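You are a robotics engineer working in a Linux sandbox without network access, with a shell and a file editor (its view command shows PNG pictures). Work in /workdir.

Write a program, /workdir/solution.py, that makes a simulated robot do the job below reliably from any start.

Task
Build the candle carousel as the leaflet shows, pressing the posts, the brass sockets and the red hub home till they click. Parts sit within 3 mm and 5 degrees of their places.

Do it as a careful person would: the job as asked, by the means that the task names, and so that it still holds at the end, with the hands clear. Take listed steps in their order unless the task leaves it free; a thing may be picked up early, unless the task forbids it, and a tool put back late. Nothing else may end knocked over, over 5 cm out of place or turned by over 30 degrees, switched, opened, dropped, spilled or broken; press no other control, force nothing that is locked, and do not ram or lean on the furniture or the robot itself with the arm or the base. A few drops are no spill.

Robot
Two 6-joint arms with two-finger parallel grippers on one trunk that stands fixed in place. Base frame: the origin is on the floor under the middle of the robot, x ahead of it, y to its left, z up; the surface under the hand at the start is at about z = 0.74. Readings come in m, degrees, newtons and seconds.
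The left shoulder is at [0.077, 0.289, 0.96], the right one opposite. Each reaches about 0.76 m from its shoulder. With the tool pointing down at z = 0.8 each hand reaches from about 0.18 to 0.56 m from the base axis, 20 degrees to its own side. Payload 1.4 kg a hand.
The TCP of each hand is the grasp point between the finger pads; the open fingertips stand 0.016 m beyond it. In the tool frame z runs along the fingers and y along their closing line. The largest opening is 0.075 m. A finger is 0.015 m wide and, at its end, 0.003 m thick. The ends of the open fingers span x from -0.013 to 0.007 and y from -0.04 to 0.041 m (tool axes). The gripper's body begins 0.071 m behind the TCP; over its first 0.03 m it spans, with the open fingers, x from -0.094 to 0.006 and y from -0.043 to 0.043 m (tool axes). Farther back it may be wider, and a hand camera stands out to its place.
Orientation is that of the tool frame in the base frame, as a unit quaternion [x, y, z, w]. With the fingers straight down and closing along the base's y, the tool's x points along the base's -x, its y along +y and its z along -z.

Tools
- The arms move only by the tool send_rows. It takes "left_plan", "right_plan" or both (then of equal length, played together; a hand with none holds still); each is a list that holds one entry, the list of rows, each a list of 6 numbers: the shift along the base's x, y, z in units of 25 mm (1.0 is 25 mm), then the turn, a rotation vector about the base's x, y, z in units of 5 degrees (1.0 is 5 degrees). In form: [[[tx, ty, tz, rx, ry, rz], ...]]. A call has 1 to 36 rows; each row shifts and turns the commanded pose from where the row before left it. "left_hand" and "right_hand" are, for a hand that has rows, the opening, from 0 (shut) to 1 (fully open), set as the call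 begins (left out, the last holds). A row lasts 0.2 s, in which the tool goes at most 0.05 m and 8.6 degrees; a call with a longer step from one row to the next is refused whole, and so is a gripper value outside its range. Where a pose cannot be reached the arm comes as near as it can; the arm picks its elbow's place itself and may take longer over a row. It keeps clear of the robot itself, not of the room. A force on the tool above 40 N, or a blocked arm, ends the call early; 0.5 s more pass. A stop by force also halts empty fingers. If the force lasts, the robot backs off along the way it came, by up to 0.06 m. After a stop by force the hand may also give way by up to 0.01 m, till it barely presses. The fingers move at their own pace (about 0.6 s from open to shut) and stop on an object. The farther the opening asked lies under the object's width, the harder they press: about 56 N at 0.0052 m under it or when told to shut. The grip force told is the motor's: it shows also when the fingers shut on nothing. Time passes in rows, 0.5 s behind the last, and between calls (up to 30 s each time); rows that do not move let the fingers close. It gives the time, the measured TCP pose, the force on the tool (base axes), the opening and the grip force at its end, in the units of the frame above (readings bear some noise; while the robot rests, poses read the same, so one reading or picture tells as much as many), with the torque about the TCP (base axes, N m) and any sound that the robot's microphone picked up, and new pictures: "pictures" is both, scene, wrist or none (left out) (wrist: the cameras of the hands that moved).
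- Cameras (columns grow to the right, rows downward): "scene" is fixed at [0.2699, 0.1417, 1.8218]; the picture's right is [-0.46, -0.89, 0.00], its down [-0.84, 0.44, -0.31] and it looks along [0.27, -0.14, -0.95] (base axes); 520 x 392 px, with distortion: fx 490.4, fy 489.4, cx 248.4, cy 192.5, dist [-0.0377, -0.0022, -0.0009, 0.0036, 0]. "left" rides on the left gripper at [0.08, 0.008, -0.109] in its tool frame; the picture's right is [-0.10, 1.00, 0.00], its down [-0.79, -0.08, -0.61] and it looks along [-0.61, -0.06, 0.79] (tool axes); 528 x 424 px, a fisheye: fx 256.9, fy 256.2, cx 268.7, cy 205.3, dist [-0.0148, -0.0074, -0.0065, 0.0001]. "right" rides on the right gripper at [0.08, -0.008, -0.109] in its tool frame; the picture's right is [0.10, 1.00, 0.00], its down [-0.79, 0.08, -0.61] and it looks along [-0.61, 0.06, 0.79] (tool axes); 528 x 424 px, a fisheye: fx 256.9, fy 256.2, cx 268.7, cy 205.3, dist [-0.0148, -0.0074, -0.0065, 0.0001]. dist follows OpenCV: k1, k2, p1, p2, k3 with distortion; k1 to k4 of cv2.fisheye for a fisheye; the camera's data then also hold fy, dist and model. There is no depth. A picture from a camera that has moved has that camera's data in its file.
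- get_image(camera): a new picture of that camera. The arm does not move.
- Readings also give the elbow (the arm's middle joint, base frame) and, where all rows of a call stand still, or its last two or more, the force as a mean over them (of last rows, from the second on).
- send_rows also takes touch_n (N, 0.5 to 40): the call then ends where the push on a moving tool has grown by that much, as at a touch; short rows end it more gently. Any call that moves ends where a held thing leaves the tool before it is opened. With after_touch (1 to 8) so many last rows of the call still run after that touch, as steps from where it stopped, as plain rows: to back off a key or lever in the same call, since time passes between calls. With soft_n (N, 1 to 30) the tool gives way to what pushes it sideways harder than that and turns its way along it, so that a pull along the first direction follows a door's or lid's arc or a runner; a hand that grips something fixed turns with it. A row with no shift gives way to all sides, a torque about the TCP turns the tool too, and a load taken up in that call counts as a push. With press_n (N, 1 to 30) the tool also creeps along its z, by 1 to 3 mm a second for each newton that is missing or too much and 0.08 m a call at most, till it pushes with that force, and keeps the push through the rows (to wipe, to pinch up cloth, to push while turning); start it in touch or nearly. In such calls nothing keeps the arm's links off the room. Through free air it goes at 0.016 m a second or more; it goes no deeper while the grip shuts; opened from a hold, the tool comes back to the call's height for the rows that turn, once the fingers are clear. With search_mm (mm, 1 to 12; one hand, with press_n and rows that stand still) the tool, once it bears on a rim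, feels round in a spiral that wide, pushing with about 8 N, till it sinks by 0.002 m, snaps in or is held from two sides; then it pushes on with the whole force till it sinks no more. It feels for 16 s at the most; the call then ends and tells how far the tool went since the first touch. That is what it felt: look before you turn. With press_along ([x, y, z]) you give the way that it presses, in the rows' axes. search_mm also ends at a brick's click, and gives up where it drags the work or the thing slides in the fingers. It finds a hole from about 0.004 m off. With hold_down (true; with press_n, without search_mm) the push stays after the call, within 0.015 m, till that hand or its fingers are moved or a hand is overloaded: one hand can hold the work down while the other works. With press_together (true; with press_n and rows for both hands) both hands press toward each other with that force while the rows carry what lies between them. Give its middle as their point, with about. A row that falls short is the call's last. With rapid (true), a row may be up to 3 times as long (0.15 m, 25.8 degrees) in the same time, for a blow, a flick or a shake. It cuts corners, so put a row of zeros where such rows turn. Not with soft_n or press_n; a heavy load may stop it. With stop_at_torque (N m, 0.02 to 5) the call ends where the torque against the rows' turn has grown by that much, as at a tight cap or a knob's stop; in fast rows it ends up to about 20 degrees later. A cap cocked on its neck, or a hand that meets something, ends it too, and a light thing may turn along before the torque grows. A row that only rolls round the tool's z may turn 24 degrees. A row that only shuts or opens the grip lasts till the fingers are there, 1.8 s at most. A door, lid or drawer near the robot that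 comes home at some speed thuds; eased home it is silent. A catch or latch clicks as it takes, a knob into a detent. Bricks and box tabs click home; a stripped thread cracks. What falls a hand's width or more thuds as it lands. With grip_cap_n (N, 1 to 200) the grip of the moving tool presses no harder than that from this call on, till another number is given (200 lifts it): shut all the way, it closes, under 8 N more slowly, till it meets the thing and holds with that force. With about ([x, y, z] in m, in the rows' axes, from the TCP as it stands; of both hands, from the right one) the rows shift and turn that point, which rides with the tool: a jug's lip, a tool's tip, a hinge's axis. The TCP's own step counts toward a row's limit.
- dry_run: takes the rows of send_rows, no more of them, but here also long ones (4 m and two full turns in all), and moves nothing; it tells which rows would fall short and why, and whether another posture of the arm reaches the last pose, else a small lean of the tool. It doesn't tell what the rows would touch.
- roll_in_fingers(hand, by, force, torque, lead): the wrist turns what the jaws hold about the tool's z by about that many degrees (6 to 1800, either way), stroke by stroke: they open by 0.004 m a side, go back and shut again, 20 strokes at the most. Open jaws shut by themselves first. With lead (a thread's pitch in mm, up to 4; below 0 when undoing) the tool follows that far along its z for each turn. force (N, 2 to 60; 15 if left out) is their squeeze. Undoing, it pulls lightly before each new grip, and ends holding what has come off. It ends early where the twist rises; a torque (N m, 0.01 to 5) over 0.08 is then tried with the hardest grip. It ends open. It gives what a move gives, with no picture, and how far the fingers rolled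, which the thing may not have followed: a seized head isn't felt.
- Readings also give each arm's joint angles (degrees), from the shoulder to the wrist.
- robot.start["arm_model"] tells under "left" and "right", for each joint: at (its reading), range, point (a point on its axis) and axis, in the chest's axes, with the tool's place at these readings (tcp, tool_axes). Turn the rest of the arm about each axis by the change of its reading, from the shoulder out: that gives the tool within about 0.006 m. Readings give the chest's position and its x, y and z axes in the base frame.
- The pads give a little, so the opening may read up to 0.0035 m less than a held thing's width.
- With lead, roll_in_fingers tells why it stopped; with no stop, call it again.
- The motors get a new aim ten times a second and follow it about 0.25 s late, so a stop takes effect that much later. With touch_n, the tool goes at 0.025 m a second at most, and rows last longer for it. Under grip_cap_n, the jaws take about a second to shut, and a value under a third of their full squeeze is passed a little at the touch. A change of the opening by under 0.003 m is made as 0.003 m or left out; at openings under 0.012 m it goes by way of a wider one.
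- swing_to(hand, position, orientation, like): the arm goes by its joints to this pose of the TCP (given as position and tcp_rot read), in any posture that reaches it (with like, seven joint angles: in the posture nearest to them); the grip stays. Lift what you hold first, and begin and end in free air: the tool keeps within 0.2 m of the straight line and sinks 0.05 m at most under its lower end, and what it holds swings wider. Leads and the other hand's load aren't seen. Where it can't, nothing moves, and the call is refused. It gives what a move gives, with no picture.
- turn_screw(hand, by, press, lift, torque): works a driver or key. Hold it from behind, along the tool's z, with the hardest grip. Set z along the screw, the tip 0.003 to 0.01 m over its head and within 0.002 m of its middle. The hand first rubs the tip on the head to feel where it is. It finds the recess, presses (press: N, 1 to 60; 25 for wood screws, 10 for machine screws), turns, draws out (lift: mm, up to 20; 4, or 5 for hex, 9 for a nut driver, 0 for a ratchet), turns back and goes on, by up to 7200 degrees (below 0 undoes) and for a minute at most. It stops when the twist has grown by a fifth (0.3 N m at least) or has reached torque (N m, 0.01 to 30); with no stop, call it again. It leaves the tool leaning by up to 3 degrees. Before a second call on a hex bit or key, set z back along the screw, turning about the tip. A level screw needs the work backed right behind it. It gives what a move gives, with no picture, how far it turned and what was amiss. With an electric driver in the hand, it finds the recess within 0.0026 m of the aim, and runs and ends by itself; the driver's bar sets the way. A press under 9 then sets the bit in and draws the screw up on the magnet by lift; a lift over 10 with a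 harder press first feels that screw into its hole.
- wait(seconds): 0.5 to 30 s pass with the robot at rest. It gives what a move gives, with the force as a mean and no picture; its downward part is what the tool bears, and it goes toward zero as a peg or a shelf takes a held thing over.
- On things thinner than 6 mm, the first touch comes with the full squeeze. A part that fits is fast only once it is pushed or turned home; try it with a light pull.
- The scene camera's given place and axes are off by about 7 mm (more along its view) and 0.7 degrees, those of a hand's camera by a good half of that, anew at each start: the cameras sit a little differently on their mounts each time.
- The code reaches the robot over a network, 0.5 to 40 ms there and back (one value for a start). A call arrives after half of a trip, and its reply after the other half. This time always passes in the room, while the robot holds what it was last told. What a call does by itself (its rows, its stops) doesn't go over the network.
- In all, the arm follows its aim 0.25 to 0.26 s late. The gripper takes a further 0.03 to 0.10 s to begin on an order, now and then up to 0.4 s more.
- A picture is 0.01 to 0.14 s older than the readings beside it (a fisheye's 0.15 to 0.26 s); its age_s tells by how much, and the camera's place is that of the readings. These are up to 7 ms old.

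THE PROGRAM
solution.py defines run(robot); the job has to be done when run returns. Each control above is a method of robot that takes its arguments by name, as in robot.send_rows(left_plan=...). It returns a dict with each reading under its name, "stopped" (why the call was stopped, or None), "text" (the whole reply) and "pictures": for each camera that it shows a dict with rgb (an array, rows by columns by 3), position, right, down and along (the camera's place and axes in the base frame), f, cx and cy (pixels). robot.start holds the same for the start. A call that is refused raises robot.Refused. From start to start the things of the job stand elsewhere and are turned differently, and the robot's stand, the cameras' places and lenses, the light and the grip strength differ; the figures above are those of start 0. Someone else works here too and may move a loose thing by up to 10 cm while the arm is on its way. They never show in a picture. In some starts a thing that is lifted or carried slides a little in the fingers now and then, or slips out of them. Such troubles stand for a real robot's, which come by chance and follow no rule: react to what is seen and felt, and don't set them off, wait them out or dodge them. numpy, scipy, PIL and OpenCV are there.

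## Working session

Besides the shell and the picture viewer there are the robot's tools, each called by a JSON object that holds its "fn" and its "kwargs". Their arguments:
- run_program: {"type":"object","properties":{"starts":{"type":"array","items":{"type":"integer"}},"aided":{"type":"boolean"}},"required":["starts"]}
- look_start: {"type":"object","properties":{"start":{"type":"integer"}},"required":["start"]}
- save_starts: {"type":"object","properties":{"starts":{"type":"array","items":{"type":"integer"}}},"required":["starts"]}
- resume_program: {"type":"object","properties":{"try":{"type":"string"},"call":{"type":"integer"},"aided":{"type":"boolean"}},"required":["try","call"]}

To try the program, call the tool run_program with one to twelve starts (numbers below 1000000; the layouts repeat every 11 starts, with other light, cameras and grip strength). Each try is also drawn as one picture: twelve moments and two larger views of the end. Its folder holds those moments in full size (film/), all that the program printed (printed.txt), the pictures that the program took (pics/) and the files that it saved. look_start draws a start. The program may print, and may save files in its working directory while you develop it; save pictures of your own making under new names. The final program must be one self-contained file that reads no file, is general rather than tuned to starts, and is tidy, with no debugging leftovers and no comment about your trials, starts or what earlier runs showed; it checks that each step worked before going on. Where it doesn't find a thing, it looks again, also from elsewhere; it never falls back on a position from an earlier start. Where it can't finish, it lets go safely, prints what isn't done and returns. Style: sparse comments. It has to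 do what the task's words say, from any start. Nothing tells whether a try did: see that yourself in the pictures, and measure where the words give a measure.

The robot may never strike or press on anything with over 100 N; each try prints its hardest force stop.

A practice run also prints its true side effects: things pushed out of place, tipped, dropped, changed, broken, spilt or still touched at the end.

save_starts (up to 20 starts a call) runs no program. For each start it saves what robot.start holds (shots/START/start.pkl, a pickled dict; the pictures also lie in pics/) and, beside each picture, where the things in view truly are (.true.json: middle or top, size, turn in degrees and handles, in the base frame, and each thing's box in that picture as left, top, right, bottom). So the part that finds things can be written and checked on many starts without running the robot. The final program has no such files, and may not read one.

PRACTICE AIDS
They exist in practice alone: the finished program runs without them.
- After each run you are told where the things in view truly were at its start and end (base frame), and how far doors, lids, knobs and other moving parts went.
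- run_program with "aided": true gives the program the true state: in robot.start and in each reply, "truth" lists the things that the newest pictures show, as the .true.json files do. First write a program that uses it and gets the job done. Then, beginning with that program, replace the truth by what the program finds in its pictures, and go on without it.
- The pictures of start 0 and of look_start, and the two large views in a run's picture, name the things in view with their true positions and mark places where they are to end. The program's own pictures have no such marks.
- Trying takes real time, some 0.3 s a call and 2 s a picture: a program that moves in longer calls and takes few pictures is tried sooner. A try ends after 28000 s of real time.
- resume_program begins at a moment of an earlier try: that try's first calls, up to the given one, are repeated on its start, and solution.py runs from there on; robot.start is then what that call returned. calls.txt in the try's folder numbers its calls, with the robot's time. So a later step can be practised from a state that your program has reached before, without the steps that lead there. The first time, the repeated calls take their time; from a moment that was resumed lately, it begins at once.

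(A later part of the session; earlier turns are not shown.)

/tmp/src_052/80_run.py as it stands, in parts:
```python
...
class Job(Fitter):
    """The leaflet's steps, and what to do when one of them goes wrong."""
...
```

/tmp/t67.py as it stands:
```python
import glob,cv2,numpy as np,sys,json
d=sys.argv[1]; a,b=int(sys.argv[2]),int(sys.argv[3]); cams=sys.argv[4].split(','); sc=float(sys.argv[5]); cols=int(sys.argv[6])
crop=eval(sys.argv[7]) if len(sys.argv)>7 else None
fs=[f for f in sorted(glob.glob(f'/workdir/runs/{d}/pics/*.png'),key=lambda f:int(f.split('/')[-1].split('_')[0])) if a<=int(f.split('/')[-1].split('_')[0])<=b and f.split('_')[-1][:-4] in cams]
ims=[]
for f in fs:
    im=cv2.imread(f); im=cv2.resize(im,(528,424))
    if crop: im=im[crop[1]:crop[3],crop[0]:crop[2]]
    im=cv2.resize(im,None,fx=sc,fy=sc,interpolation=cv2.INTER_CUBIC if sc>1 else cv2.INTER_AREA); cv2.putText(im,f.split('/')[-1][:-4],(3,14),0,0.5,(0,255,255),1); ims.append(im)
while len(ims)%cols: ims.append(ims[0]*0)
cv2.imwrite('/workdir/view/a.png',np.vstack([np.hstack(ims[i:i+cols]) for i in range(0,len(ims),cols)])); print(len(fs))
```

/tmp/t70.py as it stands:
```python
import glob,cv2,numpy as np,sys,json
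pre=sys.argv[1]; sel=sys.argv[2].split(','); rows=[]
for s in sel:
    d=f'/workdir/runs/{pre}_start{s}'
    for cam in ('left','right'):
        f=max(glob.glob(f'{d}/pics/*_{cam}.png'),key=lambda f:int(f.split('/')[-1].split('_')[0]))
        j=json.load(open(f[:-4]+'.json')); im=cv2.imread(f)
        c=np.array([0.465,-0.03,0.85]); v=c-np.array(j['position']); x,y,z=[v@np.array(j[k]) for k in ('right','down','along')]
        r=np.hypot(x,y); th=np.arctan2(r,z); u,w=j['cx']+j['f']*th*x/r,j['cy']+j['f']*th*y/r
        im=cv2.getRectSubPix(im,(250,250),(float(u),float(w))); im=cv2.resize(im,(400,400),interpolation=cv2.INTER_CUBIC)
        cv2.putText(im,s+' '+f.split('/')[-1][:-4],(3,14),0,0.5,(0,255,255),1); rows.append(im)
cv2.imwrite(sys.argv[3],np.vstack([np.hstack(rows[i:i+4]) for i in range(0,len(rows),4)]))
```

```bash
cd /workdir; cmp solution.py /tmp/final_v3.py && echo same; for d in runs/053_*; do echo "$d scene pics: $(ls $d/pics | grep scene.png | cut -d_ -f1 | sort -n | tr '\n' ' ')"; done; python3 /tmp/t70.py 053 600,601,602,603,604,605 view/end_a.png; python3 /tmp/t70.py 053 606,607,608,609,610,611 view/end_b.png; python3 - <<'E'
import cv2,glob,numpy as np
a=np.vstack([cv2.imread('view/end_a.png'),cv2.imread('view/end_b.png')])
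t=[a[r*400:(r+1)*400,c*400:(c+1)*400] for r in range(6) for c in range(4)]
t=[cv2.resize(i,(266,266),interpolation=cv2.INTER_AREA) for i in t]
top=np.vstack([np.hstack(t[i:i+6]) for i in range(0,24,6)])
cv2.imwrite('view/a.png',top)
ims=[]
for s in range(600,612):
    im=cv2.imread(sorted(glob.glob(f'runs/053_start{s}/film/11_*'))[0]); im=cv2.resize(im,(400,300),interpolation=cv2.INTER_AREA); cv2.putText(im,str(s),(3,14),0,0.5,(0,255,255),1); ims.append(im)
cv2.imwrite('view/c.png',np.vstack([np.hstack(ims[i:i+4]) for i in range(0,12,4)]))
E
```

```text
same
runs/053_start600 scene pics: 000 1181 
runs/053_start601 scene pics: 000 397 1131 
runs/053_start602 scene pics: 000 1147 
runs/053_start603 scene pics: 000 1166 
runs/053_start604 scene pics: 000 381 404 409 1178 
runs/053_start605 scene pics: 000 072 081 105 117 1196 
runs/053_start606 scene pics: 000 493 498 1170 
runs/053_start607 scene pics: 000 1105 
runs/053_start608 scene pics: 000 1175 
runs/053_start609 scene pics: 000 1162 
runs/053_start610 scene pics: 000 084 1167 
runs/053_start611 scene pics: 000 1131 
```

View /workdir/view/a.png

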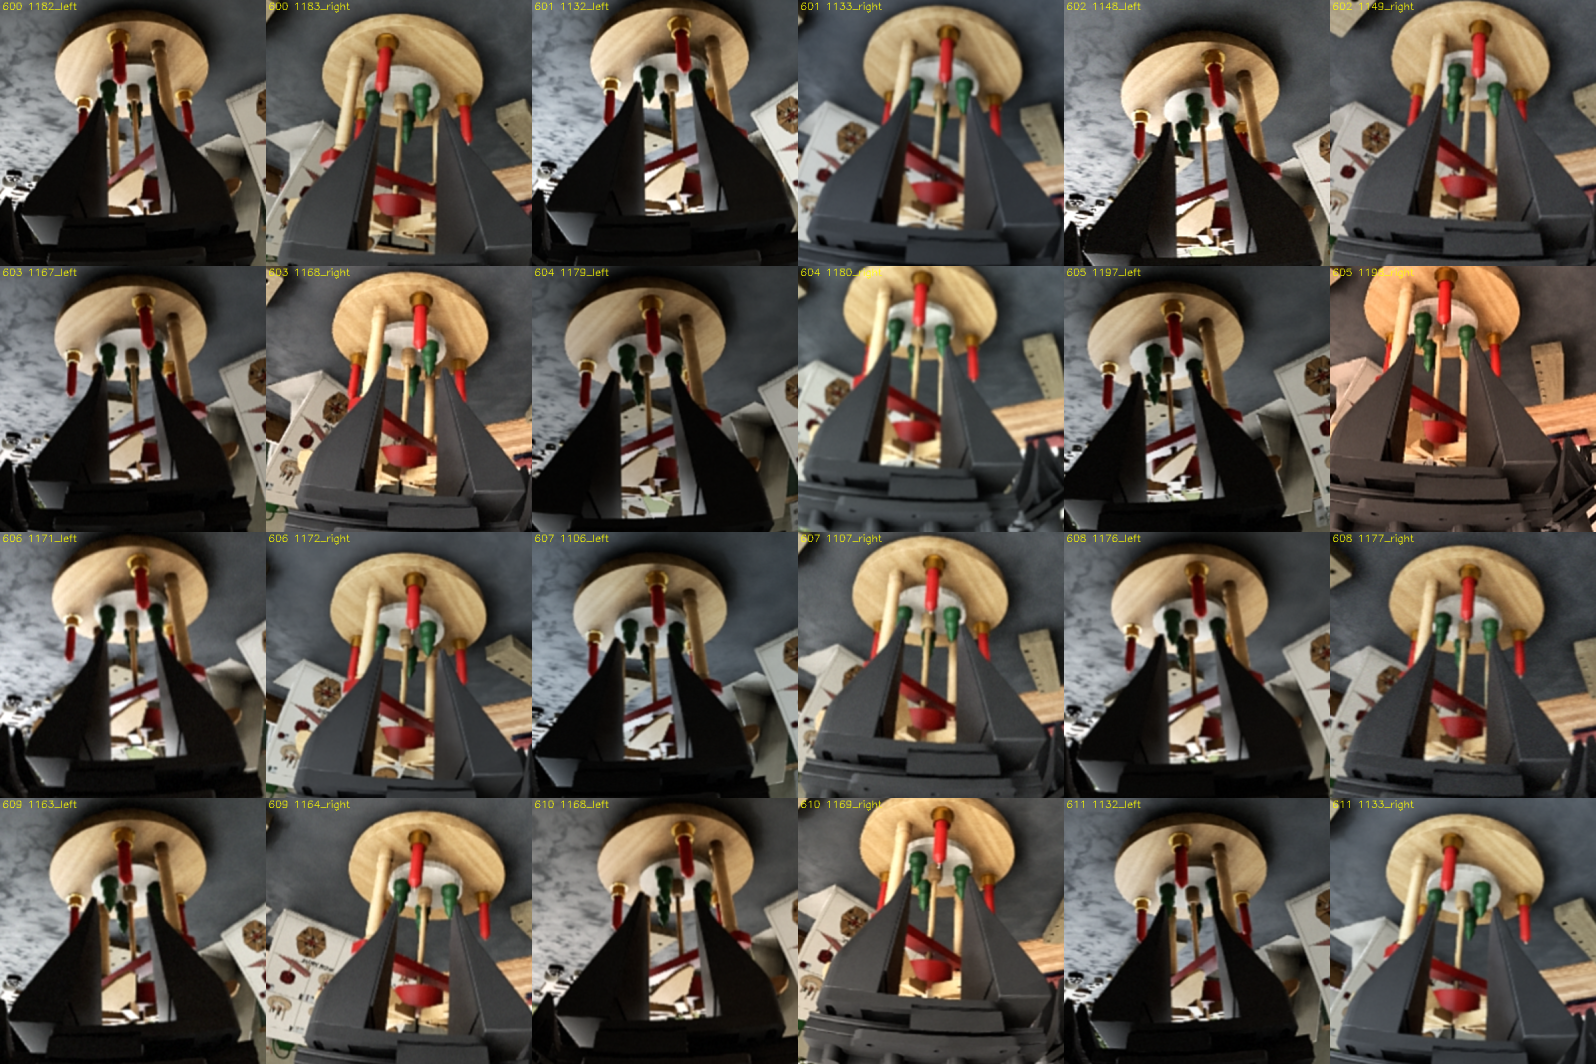

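View /workdir/view/c.png

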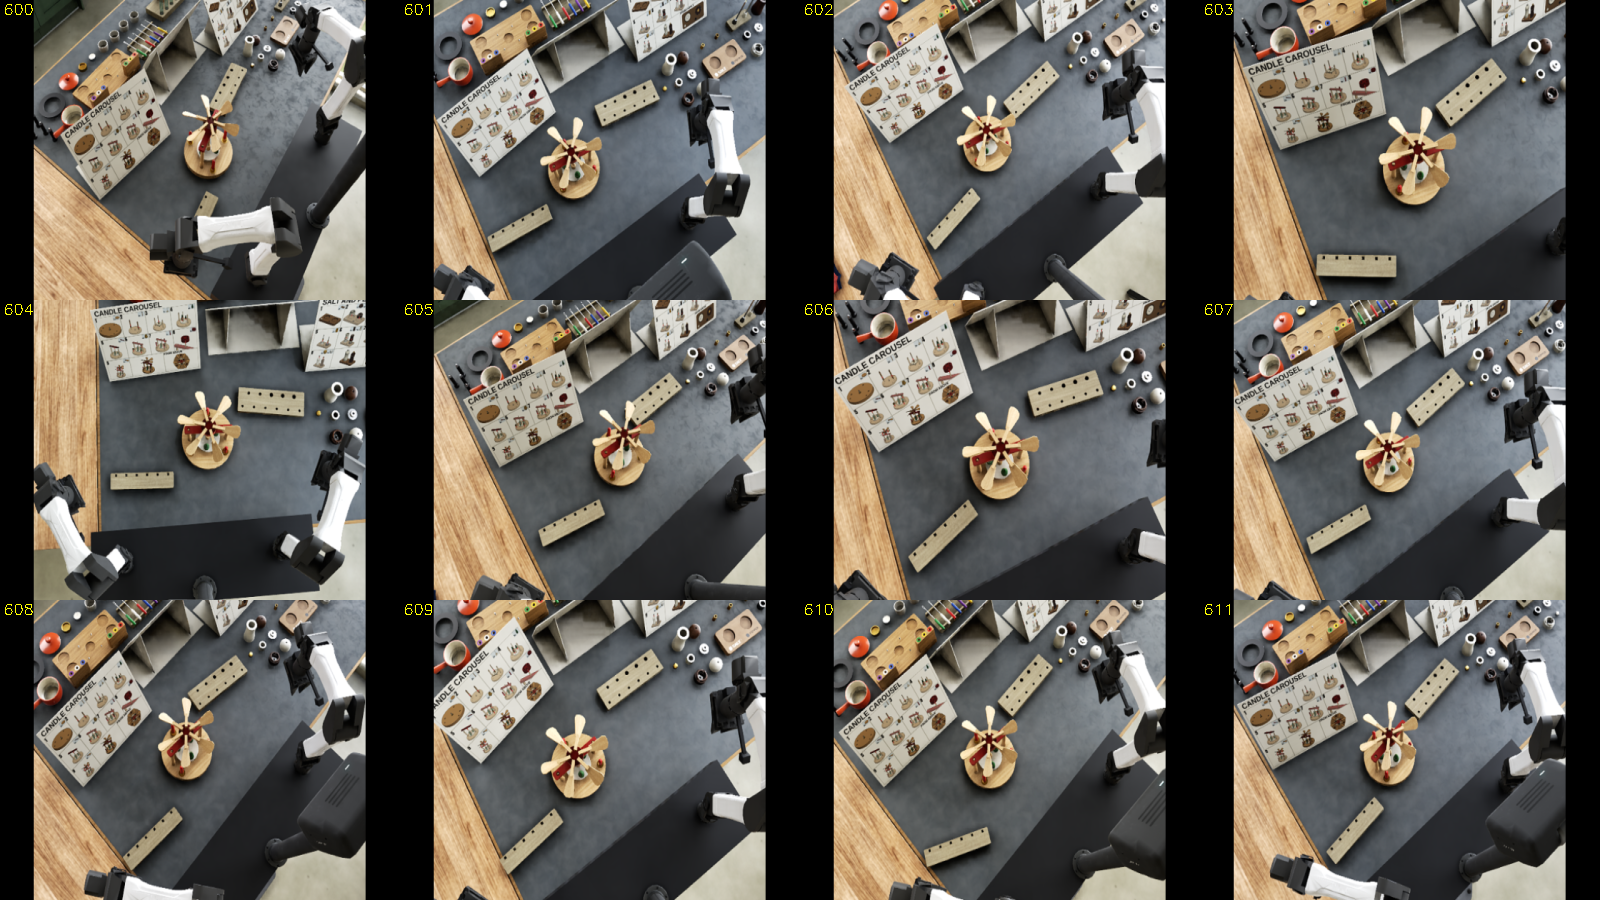

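```bash
cd /workdir; i=0; for a in "053_start601 375 420" "053_start604 360 445" "053_start606 470 525" "053_start610 62 110"; do i=$((i+1)); python3 /tmp/t67.py $a right 0.37 8; cp view/a.png view/r$i.png; done; python3 /tmp/t67.py 053_start605 50 160 right,scene 0.37 8; cp view/a.png view/c.png; python3 -c "
import cv2,numpy as np
cv2.imwrite('view/a.png',np.vstack([np.pad(cv2.imread(f'view/r{i}.png'),((0,10),(0,0),(0,0)),constant_values=255) for i in (1,2,3,4)]))"
```

```text
8
19
15
16
36
```

View /workdir/view/a.png

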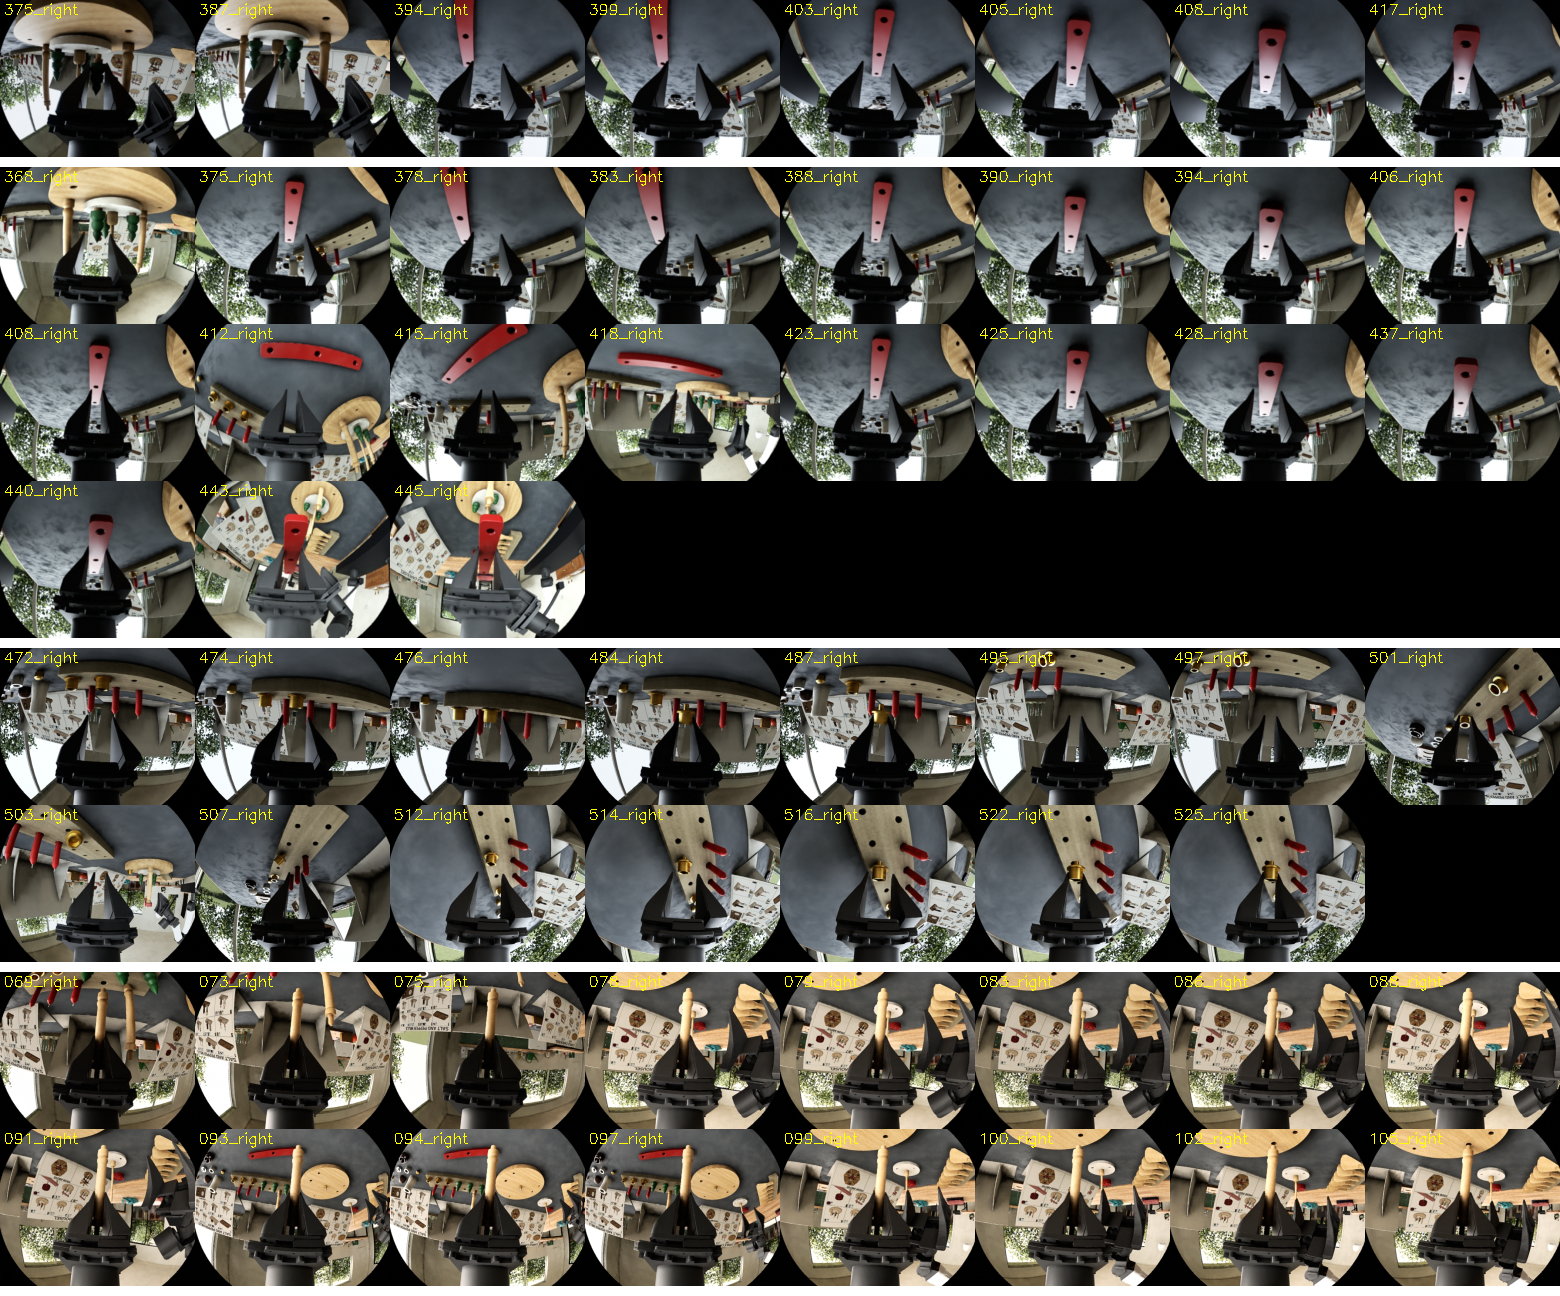

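View /workdir/view/c.png

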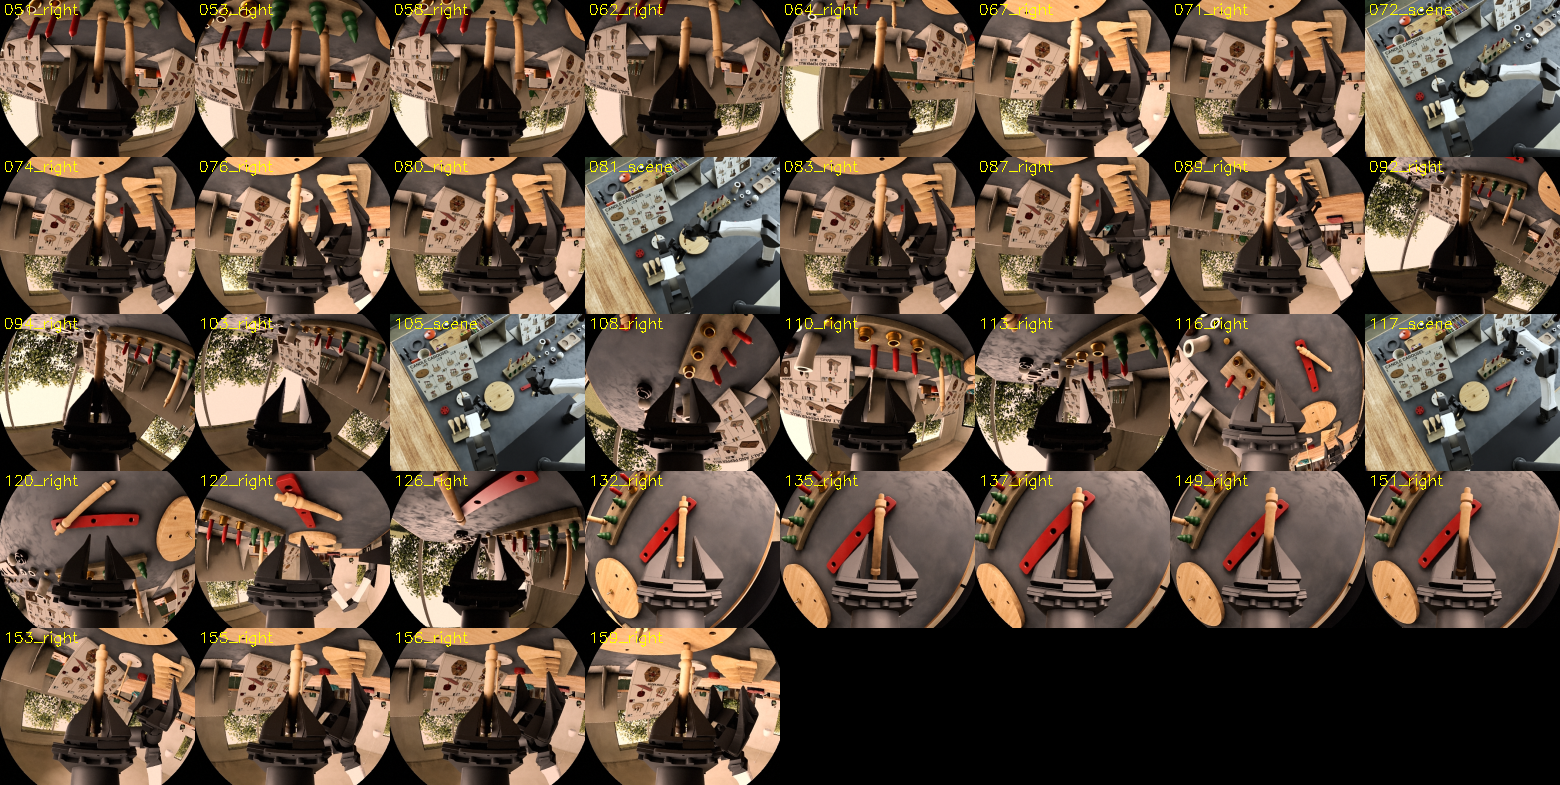

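```bash
cd /workdir/dev; cat > /tmp/cfg.py <<'E'
_steps = Job.steps
Job.steps = lambda s: _steps(s)[:1]
E
sh mk.sh /tmp/cfg.py; sed -n '/def look/,/def find/p' ../src/60_bench.py | head -120; sed -n '/def go(/,$p' ../src/60_bench.py | head -90
```

```text
    def look(self, name, *wanted):
        """Takes a picture and matches the wanted bodies in it; `shares` then tells how well each was seen."""
        shot, self.shares = self.shot(name), {}
        for root in dict.fromkeys(self.root(b) for b in wanted):
            before = root.pose()
            quality = self.track(shot, root)
            if quality is not None and quality < 0.35 and (root.parent is self.table or root.parent.side == name):
                if self.stands(root):
                    self.missing.append(root)
                elif root.parent is self.table:
                    self.lose(root)
                else:
                    self.refusals += 1
                raise Trouble(f'the {root.kind} is not where it was')
            if root.parent is self.table and norm(root.pose()[:3, 3] - before[:3, 3]) > 0.015:
                root.loosen(spread(10, 0, 0, 3))
                raise Trouble(f'the {root.kind} has moved')

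    def glance(self, name, *wanted):
        """Like `look`, for a camera whose view may be poor: what it does not make out is left as it was."""
        shot, self.shares = self.shot(name), {}
        for root in dict.fromkeys(self.root(b) for b in wanted):
            self.track(shot, root, seeking=False)

    def scan(self, name):
        """Follows all things on the table in one picture, and seeks the missing ones."""
        shot, self.shares = self.shot(name), {}
        for thing in sorted(self.things.values(), key=lambda t: t in self.missing):
            if thing in self.missing:
                across = np.mean(USUAL_AREA[thing.kind][2:]) * {'left': -1, 'right': 1, 'scene': 0}[name]
                if thing.known or self.thorough or across < 0.08:
                    self.find(shot, thing)
            elif thing.known and thing.parent is self.table:
                self.track(shot, thing)
        return shot

    def view(self, arm, tools, gap=ROOMY):
        """Takes the hand to the first of these poses that has room, if there is one."""
        q, reach = arm.posture(np.array(tools))
        q = q[(reach > 0) & (arm.room(q, cap=0.08) > gap)]
        if len(q):
            self.go(arm, q[:1])
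        return len(q) > 0

    def survey(self, least=0):
        """Looks over the table from above until all that stands on it is known."""
        for i, (side, x, y, yaw, pitch) in enumerate(VIEWS):
            if i >= least and not self.missing:
                return
            tools = [shifted(tool_turn(yaw * DEG, pitch * DEG), (x, y, z)) for z in (0.96, 1, 1.04)]
            if self.view(self.arms[side], tools, 0.07 if self.missing and not least else ROOMY):
                self.scan(side)
        if self.missing:
            for arm in self.arms.values():
                self.park(arm)
            self.scan('scene')
        if self.missing:
            self.thorough = True
            raise Trouble('not found: ' + ', '.join(t.kind for t in self.missing))

    def park(self, arm):
        way = 1 if arm.side == 'left' else -1
        q = arm.posture(shifted(tool_turn(way * 0.5, 0.1), (0.24, way * 0.43, 0.98)))[0]
        if np.abs(q - arm.true_joints()).max() > 0.1:
            arm.travel(q)

    def go(self, arm, postures):
        """Travels to the first of these postures, with the other arm clear of them all and an eye on the load."""
        part = self.load(arm)
        held = part and apply(part.local(), part.corners())

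        def check():
            if part:
                self.slide(part, 0.5)
                self.glance(arm.side, part)
                note('carried', norm(apply(part.local(), part.corners()) - held, axis=1).max() * 1000, self.shares.get(part))
                if norm(apply(part.local(), part.corners()) - held, axis=1).max() > 0.014:
                    raise Trouble(f'the {part.kind} has slid in the fingers')

        if arm.crowded(postures):
            self.park(arm.other)
        try:
            arm.travel(postures[0], check)
        except NoWay:
            self.park(arm.other)
            arm.travel(postures[0], check)

    def outlooks(self, arm, marks, liking, postures, part):
        """Postures in which a hand's camera sees the marks, clear of the other arm's coming postures; and their merits.

        `liking` rates the lines of sight, given their directions and lengths."""
        n, middle, other, mount = 2500, marks.mean(0), arm.other, arm.camera.local()
        bearing = heading(middle - arm.chain.points[0])
        T = tool_turn(bearing + RANDOM.uniform(-1.3, 1.3, n), RANDOM.uniform(-0.1, 1.35, n))
        ray = unit(np.c_[RANDOM.uniform(-0.55, 0.1, n), RANDOM.uniform(-0.9, 0.9, n), np.ones(n)])
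        T[:, :3, 3] = middle - apply(T, (mount[:3, 3] + ray * RANDOM.uniform(0.15, 0.34, (n, 1)))[:, None])[:, 0]
        T[0] = arm.pose()
        eyes = (T @ mount)[:, :3, 3]
        uv, seen = project(self.robot.start['pictures'][arm.side], apply(inverse(T @ mount), marks))
        merit = liking(unit(middle - eyes), norm(middle - eyes, axis=1)) * seen.all(1)
        merit *= ramp(norm(uv.mean(1) - [265, 190], axis=1), 330, 120) * ramp(uv[..., 1].min(1), 20, 70)
        merit[0] *= 1.25
        order = np.argsort(-merit)[:1200]
        q, reach = arm.posture(T[order])
        k = np.flatnonzero((reach > 6 * DEG) & (q[:, 2] > 32 * DEG))[:400]
        order, q = order[k], q[k]
        merit[order] *= 0.7 + 0.3 * ramp(q[:, 2], 32 * DEG, 48 * DEG)
        now = other.q
        for posture in [other.true_joints(), *postures]:
            other.q = posture - other.error(posture)
            free = arm.clearance(q, cap=0.04) > np.where(order, 0.036, 0.031) if len(q) else []
            order, q = order[free], q[free]
        with left_out(arm, part):
            hidden = np.array([trace(self.world, other.camera, eyes[i], marks)[0].mean() for i in order[:60]])
        other.q = now
        return [(value, arm, posture) for value, posture in zip(merit[order[:60]] * (1 - hidden) ** 2, q)]

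    def take_outlook(self, outlooks):
        """Moves a hand to the best of these outlooks that it gets to, and gives its arm."""
        for _, arm, q in sorted(outlooks, key=lambda outlook: -outlook[0])[:3]:
    def go(self, arm, postures):
        """Travels to the first of these postures, with the other arm clear of them all and an eye on the load."""
        part = self.load(arm)
        held = part and apply(part.local(), part.corners())

        def check():
            if part:
                self.slide(part, 0.5)
                self.glance(arm.side, part)
                note('carried', norm(apply(part.local(), part.corners()) - held, axis=1).max() * 1000, self.shares.get(part))
                if norm(apply(part.local(), part.corners()) - held, axis=1).max() > 0.014:
                    raise Trouble(f'the {part.kind} has slid in the fingers')

        if arm.crowded(postures):
            self.park(arm.other)
        try:
            arm.travel(postures[0], check)
        except NoWay:
            self.park(arm.other)
            arm.travel(postures[0], check)

    def outlooks(self, arm, marks, liking, postures, part):
        """Postures in which a hand's camera sees the marks, clear of the other arm's coming postures; and their merits.

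        `liking` rates the lines of sight, given their directions and lengths."""
        n, middle, other, mount = 2500, marks.mean(0), arm.other, arm.camera.local()
        bearing = heading(middle - arm.chain.points[0])
        T = tool_turn(bearing + RANDOM.uniform(-1.3, 1.3, n), RANDOM.uniform(-0.1, 1.35, n))
        ray = unit(np.c_[RANDOM.uniform(-0.55, 0.1, n), RANDOM.uniform(-0.9, 0.9, n), np.ones(n)])
        T[:, :3, 3] = middle - apply(T, (mount[:3, 3] + ray * RANDOM.uniform(0.15, 0.34, (n, 1)))[:, None])[:, 0]
        T[0] = arm.pose()
        eyes = (T @ mount)[:, :3, 3]
        uv, seen = project(self.robot.start['pictures'][arm.side], apply(inverse(T @ mount), marks))
        merit = liking(unit(middle - eyes), norm(middle - eyes, axis=1)) * seen.all(1)
        merit *= ramp(norm(uv.mean(1) - [265, 190], axis=1), 330, 120) * ramp(uv[..., 1].min(1), 20, 70)
        merit[0] *= 1.25
        order = np.argsort(-merit)[:1200]
        q, reach = arm.posture(T[order])
        k = np.flatnonzero((reach > 6 * DEG) & (q[:, 2] > 32 * DEG))[:400]
        order, q = order[k], q[k]
        merit[order] *= 0.7 + 0.3 * ramp(q[:, 2], 32 * DEG, 48 * DEG)
        now = other.q
        for posture in [other.true_joints(), *postures]:
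            other.q = posture - other.error(posture)
            free = arm.clearance(q, cap=0.04) > np.where(order, 0.036, 0.031) if len(q) else []
            order, q = order[free], q[free]
        with left_out(arm, part):
            hidden = np.array([trace(self.world, other.camera, eyes[i], marks)[0].mean() for i in order[:60]])
        other.q = now
        return [(value, arm, posture) for value, posture in zip(merit[order[:60]] * (1 - hidden) ** 2, q)]

    def take_outlook(self, outlooks):
        """Moves a hand to the best of these outlooks that it gets to, and gives its arm."""
        for _, arm, q in sorted(outlooks, key=lambda outlook: -outlook[0])[:3]:
            note('outlook', arm.side, _, len(outlooks))
            with suppress(NoWay):
                if np.abs(q - arm.true_joints()).max() > 0.5 * DEG:
                    arm.travel(q)
                return arm

    def watch(self, arm, marks, part, postures):
        """Sets the idle arm to see the marks across the working camera's line of sight in the last of its postures."""
        own = unit(marks.mean(0) - (arm.other.chain.forward(postures[-1])[0] @ arm.other.camera.local())[:3, 3])

        def liking(sight, length):
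            slope = ramp(-sight[:, 2], 0.05, 0.3) * ramp(-sight[:, 2], 0.95, 0.5)
            return slope * norm(np.cross(sight, own), axis=1) / (length + 0.1)

        watching = self.take_outlook(self.outlooks(arm, marks, liking, postures, part))
        if not watching:
            self.park(arm)
        return watching

    def peer_at(self, point, part, earlier=(), wide=False):
        """Takes a picture of a point with either hand: from above, or else across the earlier lines of sight."""
        def liking(sight, length):
            lines = [unit(point - shot.camera.pose()[:3, 3]) for shot in earlier]
            across = [ramp(norm(np.cross(sight, line), axis=1), 0, 0.85) for line in lines]
            slope = np.min(across, 0) * ramp(-sight[:, 2], 0.15, 0.4) if earlier else ramp(-sight[:, 2], 0.3, 1)
            return slope * (ramp(length, 0.1, 0.26) if wide else 1 / length)

        marks = point + np.array([(0, 0, 8), (10, 0, 3), (-10, 0, 3), (0, 10, 3), (0, -10, 3)]) * MM
        arm = self.take_outlook([outlook for arm in self.arms.values() if norm(point - arm.chain.points[0]) < 0.8
                                 for outlook in self.outlooks(arm, marks, liking, [], part)])
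        with left_out(part):
            return [self.scan(arm.side).still()] if arm else []
```

{"fn": "run_program", "kwargs": {"starts": [605,610], "aided": true}}

```text
start 605: the program ran to its end; ended at 150 s after 94 calls; force stops 0; side effects: none; picture: runs/054_start605/film.png
truly, at the start (base frame, m): carousel base middle [0.484, -0.053, 0.765], turned -90.0 degrees; turntable middle [0.603, 0.161, 0.825], turned -97.0 degrees; fir tree middle [0.532, -0.232, 0.785], turned 1.0 degrees; small candle middle [0.586, -0.356, 0.782], turned 1.0 degrees; fir tree middle [0.533, -0.282, 0.785], turned 1.0 degrees; small candle middle [0.587, -0.406, 0.782], turned 1.0 degrees; fir tree middle [0.533, -0.332, 0.785], turned 1.0 degrees; small candle middle [0.587, -0.456, 0.782], turned 1.0 degrees; cross bar middle [0.385, -0.33, 0.746], turned -100.0 degrees; vane middle [0.473, 0.332, 0.766], turned -12.0 degrees; vane middle [0.463, 0.288, 0.766], turned -12.0 degrees; vane middle [0.453, 0.244, 0.766], turned -12.0 degrees; vane middle [0.444, 0.2, 0.766], turned -12.0 degrees; vane middle [0.434, 0.156, 0.766], turned -12.0 degrees; vane middle [0.424, 0.112, 0.766], turned -12.0 degrees; turned post middle [0.584, -0.256, 0.828], turned 1.0 degrees
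truly, at the end (base frame, m): carousel base middle [0.46, -0.069, 0.765], turned -90.0 degrees; turntable middle [0.603, 0.161, 0.825], turned -97.0 degrees; fir tree middle [0.532, -0.232, 0.785], turned 1.0 degrees; small candle middle [0.586, -0.356, 0.782], turned 1.0 degrees; fir tree middle [0.533, -0.282, 0.785], turned 1.0 degrees; small candle middle [0.587, -0.406, 0.782], turned 1.0 degrees; fir tree middle [0.533, -0.332, 0.785], turned 1.0 degrees; small candle middle [0.587, -0.456, 0.782], turned 1.0 degrees; cross bar middle [0.385, -0.33, 0.746], turned -100.0 degrees; vane middle [0.473, 0.332, 0.766], turned -12.0 degrees; vane middle [0.463, 0.288, 0.766], turned -12.0 degrees; vane middle [0.453, 0.244, 0.766], turned -12.0 degrees; vane middle [0.444, 0.2, 0.766], turned -12.0 degrees; vane middle [0.434, 0.156, 0.766], turned -12.0 degrees; vane middle [0.424, 0.112, 0.766], turned -12.0 degrees; turned post middle [0.584, -0.256, 0.828], turned 1.0 degrees
The carousel is built.
cpu 25 calls 94

start 610: the program ran to its end; ended at 133 s after 82 calls; force stops 0; side effects: none; picture: runs/054_start610/film.png
truly, at the start (base frame, m): carousel base middle [0.499, -0.036, 0.765], turned -95.0 degrees; turntable middle [0.577, 0.193, 0.825], turned -90.0 degrees; fir tree middle [0.539, -0.228, 0.785], turned 2.0 degrees; small candle middle [0.595, -0.351, 0.782], turned 2.0 degrees; fir tree middle [0.541, -0.278, 0.785], turned 2.0 degrees; small candle middle [0.597, -0.401, 0.782], turned 2.0 degrees; fir tree middle [0.542, -0.328, 0.785], turned 2.0 degrees; small candle middle [0.598, -0.451, 0.782], turned 2.0 degrees; cross bar middle [0.397, -0.307, 0.746], turned -71.0 degrees; vane middle [0.455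, 0.365, 0.766], turned -28.0 degrees; vane middle [0.434, 0.326, 0.766], turned -28.0 degrees; vane middle [0.413, 0.286, 0.766], turned -28.0 degrees; vane middle [0.392, 0.246, 0.766], turned -28.0 degrees; vane middle [0.371, 0.206, 0.766], turned -28.0 degrees; vane middle [0.349, 0.167, 0.766], turned -28.0 degrees; turned post middle [0.592, -0.251, 0.828], turned 2.0 degrees
truly, at the end (base frame, m): carousel base middle [0.471, -0.012, 0.765], turned -97.0 degrees; turntable middle [0.577, 0.193, 0.825], turned -90.0 degrees; fir tree middle [0.539, -0.228, 0.785], turned 2.0 degrees; small candle middle [0.595, -0.351, 0.782], turned 2.0 degrees; fir tree middle [0.541, -0.278, 0.785], turned 2.0 degrees; small candle middle [0.597, -0.401, 0.782], turned 2.0 degrees; fir tree middle [0.542, -0.328, 0.785], turned 2.0 degrees; small candle middle [0.598, -0.451, 0.782], turned 2.0 degrees; cross bar middle [0.397, -0.307, 0.746], turned -71.0 degrees; vane middle [0.455, 0.365, 0.766], turned -28.0 degrees; vane middle [0.434, 0.326, 0.766], turned -28.0 degrees; vane middle [0.413, 0.286, 0.766], turned -28.0 degrees; vane middle [0.392, 0.246, 0.766], turned -28.0 degrees; vane middle [0.371, 0.206, 0.766], turned -28.0 degrees; vane middle [0.349, 0.167, 0.766], turned -28.0 degrees; turned post middle [0.592, -0.251, 0.828], turned 2.0 degrees
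The carousel is built.
cpu 15 calls 82
```

```bash
cd /workdir; cp /tmp/final_v3.py solution.py; for s in 605 610; do echo == $s; awk '/in hand/{f=1} f' runs/054_start$s/notes.txt | cut -c1-150 | head -60; done; sed -n '/def track/,/def look/p' src/60_bench.py; grep -h TROUBLE runs/04[5-7]*/notes.txt runs/05*/notes.txt | cut -d' ' -f3- | grep -v inject | sort | uniq -c | sort -rn | head -20
```

```text
== 605
52 in hand [-0.01 -0.80 0.03 -0.52 0.36 0.01] 0.865
52 aim [20.7] -0.72
52 outlook left 2.84 60
52 route 2 0 1
53 withdraw [14.9 -0.3 37.1]
55   fit right post:0.79/76 s0.2
55 carried 0.157 0.785
55 route 3 0 18
57   fit right post:0.85/75 s0.3
57 carried 0.264 0.852
59   fit right post:0.59/72 s0.3
59   fit right post:0.51/83 s1.6
59   fit right post:0.60/70 s1.8
59   fit right post:0.49/75 s0.9
59   fit right post:0.45/76 s1.1
59   fit right post:0.41/88 s2.0
59   fit right post:0.45/102 s1.3
59   fit right post:0.47/98 s1.0
59   fit right post:0.41/95 s1.8
59   fit right post:0.58/84 s1.7
59 carried 0.584 0.59
60   fit right base:0.92/82 s1.8
60   fit right post:0.75/74 s0.3
62   fit right base:0.91/105 s1.3
62   fit right post:0.46/64 s0.6
62   fit right post:0.45/67 s0.3
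62   fit right post:0.48/61 s1.6
62   fit right post:0.39/72 s1.4
62   fit right post:0.35/70 s1.6
62   fit right post:0.40/72 s2.4
62   fit right post:0.42/80 s2.2
62   fit right post:0.42/87 s1.7
62   fit right post:0.43/81 s2.0
62   fit right post:0.42/68 s1.5
62   fit right post:0.45/64 s1.8
62   fit right post:0.38/68 s0.9
62   fit right post:0.37/56 s2.0
62   fit right post:0.27/65 s1.4
62   fit right post:0.35/53 s2.6
62   fit right post:0.35/42 s2.1
62   fit right post:0.30/54 s3.6
62   fit right post:0.37/44 s2.5
62   fit right post:0.36/58 s1.4
62   fit right post:0.42/73 s2.0
62   fit right post:0.35/55 s1.1
62   fit right post:0.37/64 s2.2
62   fit right post:0.37/53 s2.0
62   fit right post:0.21/37 s2.0
62   fit right post:0.34/52 s3.2
62   fit right post:0.43/36 s2.7
62   fit right post:0.36/59 s0.9
62   fit right post:0.41/63 s2.0
62   fit right post:0.37/53 s1.0
62   fit right post:0.37/66 s2.6
62   fit right post:0.39/50 s2.0
62   fit right post:0.29/35 s2.4
62   fit right post:0.36/49 s2.9
62   fit right post:0.46/37 s2.8
62   fit right post:0.34/57 s1.2
62   fit right post:0.36/64 s1.3
== 610
49 in hand [0.75 -0.08 -0.12 -0.08 -0.25 0.02] 0.863
49 aim [20.7] -0.716
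49 outlook left 2.85 60
49 route 2 0 1
50 withdraw [18.6 -0.3 46.4]
52   fit right post:0.85/78 s0.5
52 carried 0.881 0.851
52 route 3 0 21
54   fit right post:0.73/78 s0.3
54 carried 1.24 0.726
56   fit right post:0.71/73 s0.4
56 carried 1.79 0.711
57   fit right base:0.92/83 s1.4
57   fit right post:0.71/73 s0.3
59   fit right base:0.90/96 s1.3
59   fit right post:0.72/71 s0.6
60   fit left base:0.72/164 s1.9
60   fit left post:0.85/67 s2.1
60 hover [1.5 -0.8 -3.7 -0.2 0.0 0.0] 2.56
64   fit right base:0.90/96 s1.4
64   fit right post:0.65/76 s0.5
64   fit right post:0.58/77 s1.7
64   fit right post:0.59/76 s2.0
64   fit right post:0.48/72 s1.2
64   fit right post:0.52/57 s2.0
64   fit right post:0.54/75 s2.2
64   fit right post:0.58/77 s1.7
64   fit right post:0.53/82 s2.9
64   fit right post:0.43/68 s2.2
64   fit right post:0.58/78 s1.5
64 hover [-0.6 -0.7 -3.5 -0.2 0.4 0.3] 0.412
64 aligned [0.38 0.16 0.70 0.03 0.13 0.27] -2.84
65 dip [-0.0 -0.0 4.2 0.1 0.0 0.3]
66 down [-0.48 -0.19 -0.61 0.04 0.18 0.24]
67 REPLY None {'heard': 'snap'}
67 push 19 [-0.00 -0.00] [472.1 56.6 856.6] True
67 seated [-0.67 -0.48 -0.12 -0.03 0.19 0.27] [0.36 0.11 0.19 0.04 0.08 0.11]
71   fit right base:0.91/58 post:0.64/123 s1.2
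72   fit left base:0.62/150 post:0.87/69 s1.9
72 placed post [0.28 0.01 0.03 0.18 0.07 0.00] 0.866 [476.8 60.9 762.0]
72 route 3 0 3
74 withdraw [32.1 27.7 42.4]
75 route 3 0 3
78   fit scene base:0.90/84 post:0.43/7 s1.3
79   fit left base:0.80/136 post:0.81/46 s2.7
80   fit right base:0.90/149 post:0.68/50 s2.2
80 route 2 0 1
81 route 2 0 1
    def track(self, shot, thing, seeking=True):
        """Follows a thing, also if it has shifted. Gives the share of it that was seen; None if it is out of view."""
        def merit(quality, shares):
            return (quality or 0) + 0.2 * min(shares.values(), default=0)

        # The holding hand's own camera sees a part far better than the others do.
        held, own = thing.parent is not self.table, thing.parent is shot.camera.parent
        good, before = 0.85 if own else 0.76, self.world.save()
        best = self.fit(shot, thing.group())
        if best[0] is not None and merit(*best) < good:
            state, least = self.world.save(), 0.9 if held and (best[0] > 0.45 or not own) else 0.55
            self.world.restore(before)
            for _ in self.mishaps(shot, thing, *best):
                other = self.fit(shot, thing.group())
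                if merit(*other) > max(merit(*best) + 0.1, least):
                    note('shifted', thing.kind, best[0], other[0])
                    best, state = other, self.world.save()
                self.world.restore(before)
                if merit(*best) > good:
                    break
            self.world.restore(state)
        if seeking and best[0] is not None and best[0] < 0.45 and self.stands(thing):
            found = self.find(shot, thing)
            if found:
                return found
        self.shares.update(best[1])
        return best[0]

    def leads(self, shot, thing):
        """Poses worth trying for a thing: where such things stand, or around where it last stood."""
        last, bare = thing.pose(), len(thing.group()) <= 2
        region, turns = USUAL_AREA[thing.kind], USUAL_TURNS.get(thing.kind, [0])
        if self.thorough:
            region, turns = WHOLE_TABLE, np.arange(-180, 180, 4) if thing.kind in USUAL_TURNS else turns
        if thing.known:
            region = last[[0, 0, 1, 1], 3] + [-0.14, 0.14, -0.14, 0.14]
            turns = [heading(last[:3, 0]) / DEG] if thing.kind in HOLE_PERIOD else turns
        spots = [T for score, T in shot.candidates(thing, np.eye(4), region, turns) if score > 0.35]
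        if thing.kind not in HOLE_PERIOD:
            return spots
        if not bare:
            return [T @ place(yaw=yaw) for yaw in sorted(range(-60, 61, 10), key=abs) for T in spots + [last]]
        leads = []
        for T in spots:
            with supposed(thing, self.table, self.level(T)):
                thing.loosen(spread(6, 0.2, 0.1, 4))
                shot.match([thing])
                turn, dark = shot.best_turn(thing, HOLE_PERIOD[thing.kind])
                if dark > 0.4:
                    leads.append(thing.pose() @ place(yaw=turn))
        return leads

    def find(self, shot, thing):
        """Seeks a thing in a picture. Gives the share of it that was seen, or None."""
        saved, rotor = self.world.save(), self.turntable
        best = None, {}, saved
        for T in self.leads(shot, thing):
            thing.put(self.table, self.level(T), spread(6, 0.2, 0.1, 4))
            quality, shares = self.fit(shot, [b for b in thing.group() if not b.parent.rides_on(rotor)])
            note('find', thing.kind, T[:3, 3], quality, list(shares.values()))
            whole = shares and min(shares.get(thing, 1), np.median([*shares.values()])) > 0.5
            if whole and (quality or 0) > (best[0] or 0.6):
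                best = quality, shares, self.world.save()
            self.world.restore(saved)
            if (best[0] or 0) > 0.7:
                break
        self.world.restore(best[2])
        self.shares.update(best[1])
        self.missing = [t for t in self.missing if t is not thing or not best[0]]
        return best[0]

    def look(self, name, *wanted):
     12 the socket has slid to the fingertips insert pass_gate line_up
     10 the tree does not get into its place persist _fp fit_part
      6 the socket does not go in put_down insert pass_gate
      2 the turntable has slid in the fingers go travel check
      2 the turntable cannot be found _fp fit_part seek
      1 the base is not where it was insert look look
      1 the base has moved drag grasp look
      1 the bar has moved take grasp look
      1 stopped in row 8 (right hand): the held thing left the tool; the commanded pose is now the measured one follow _sd send
      1 stopped in row 7 (left hand): the held thing left the tool; the commanded pose is now the measured one follow _sd send
```

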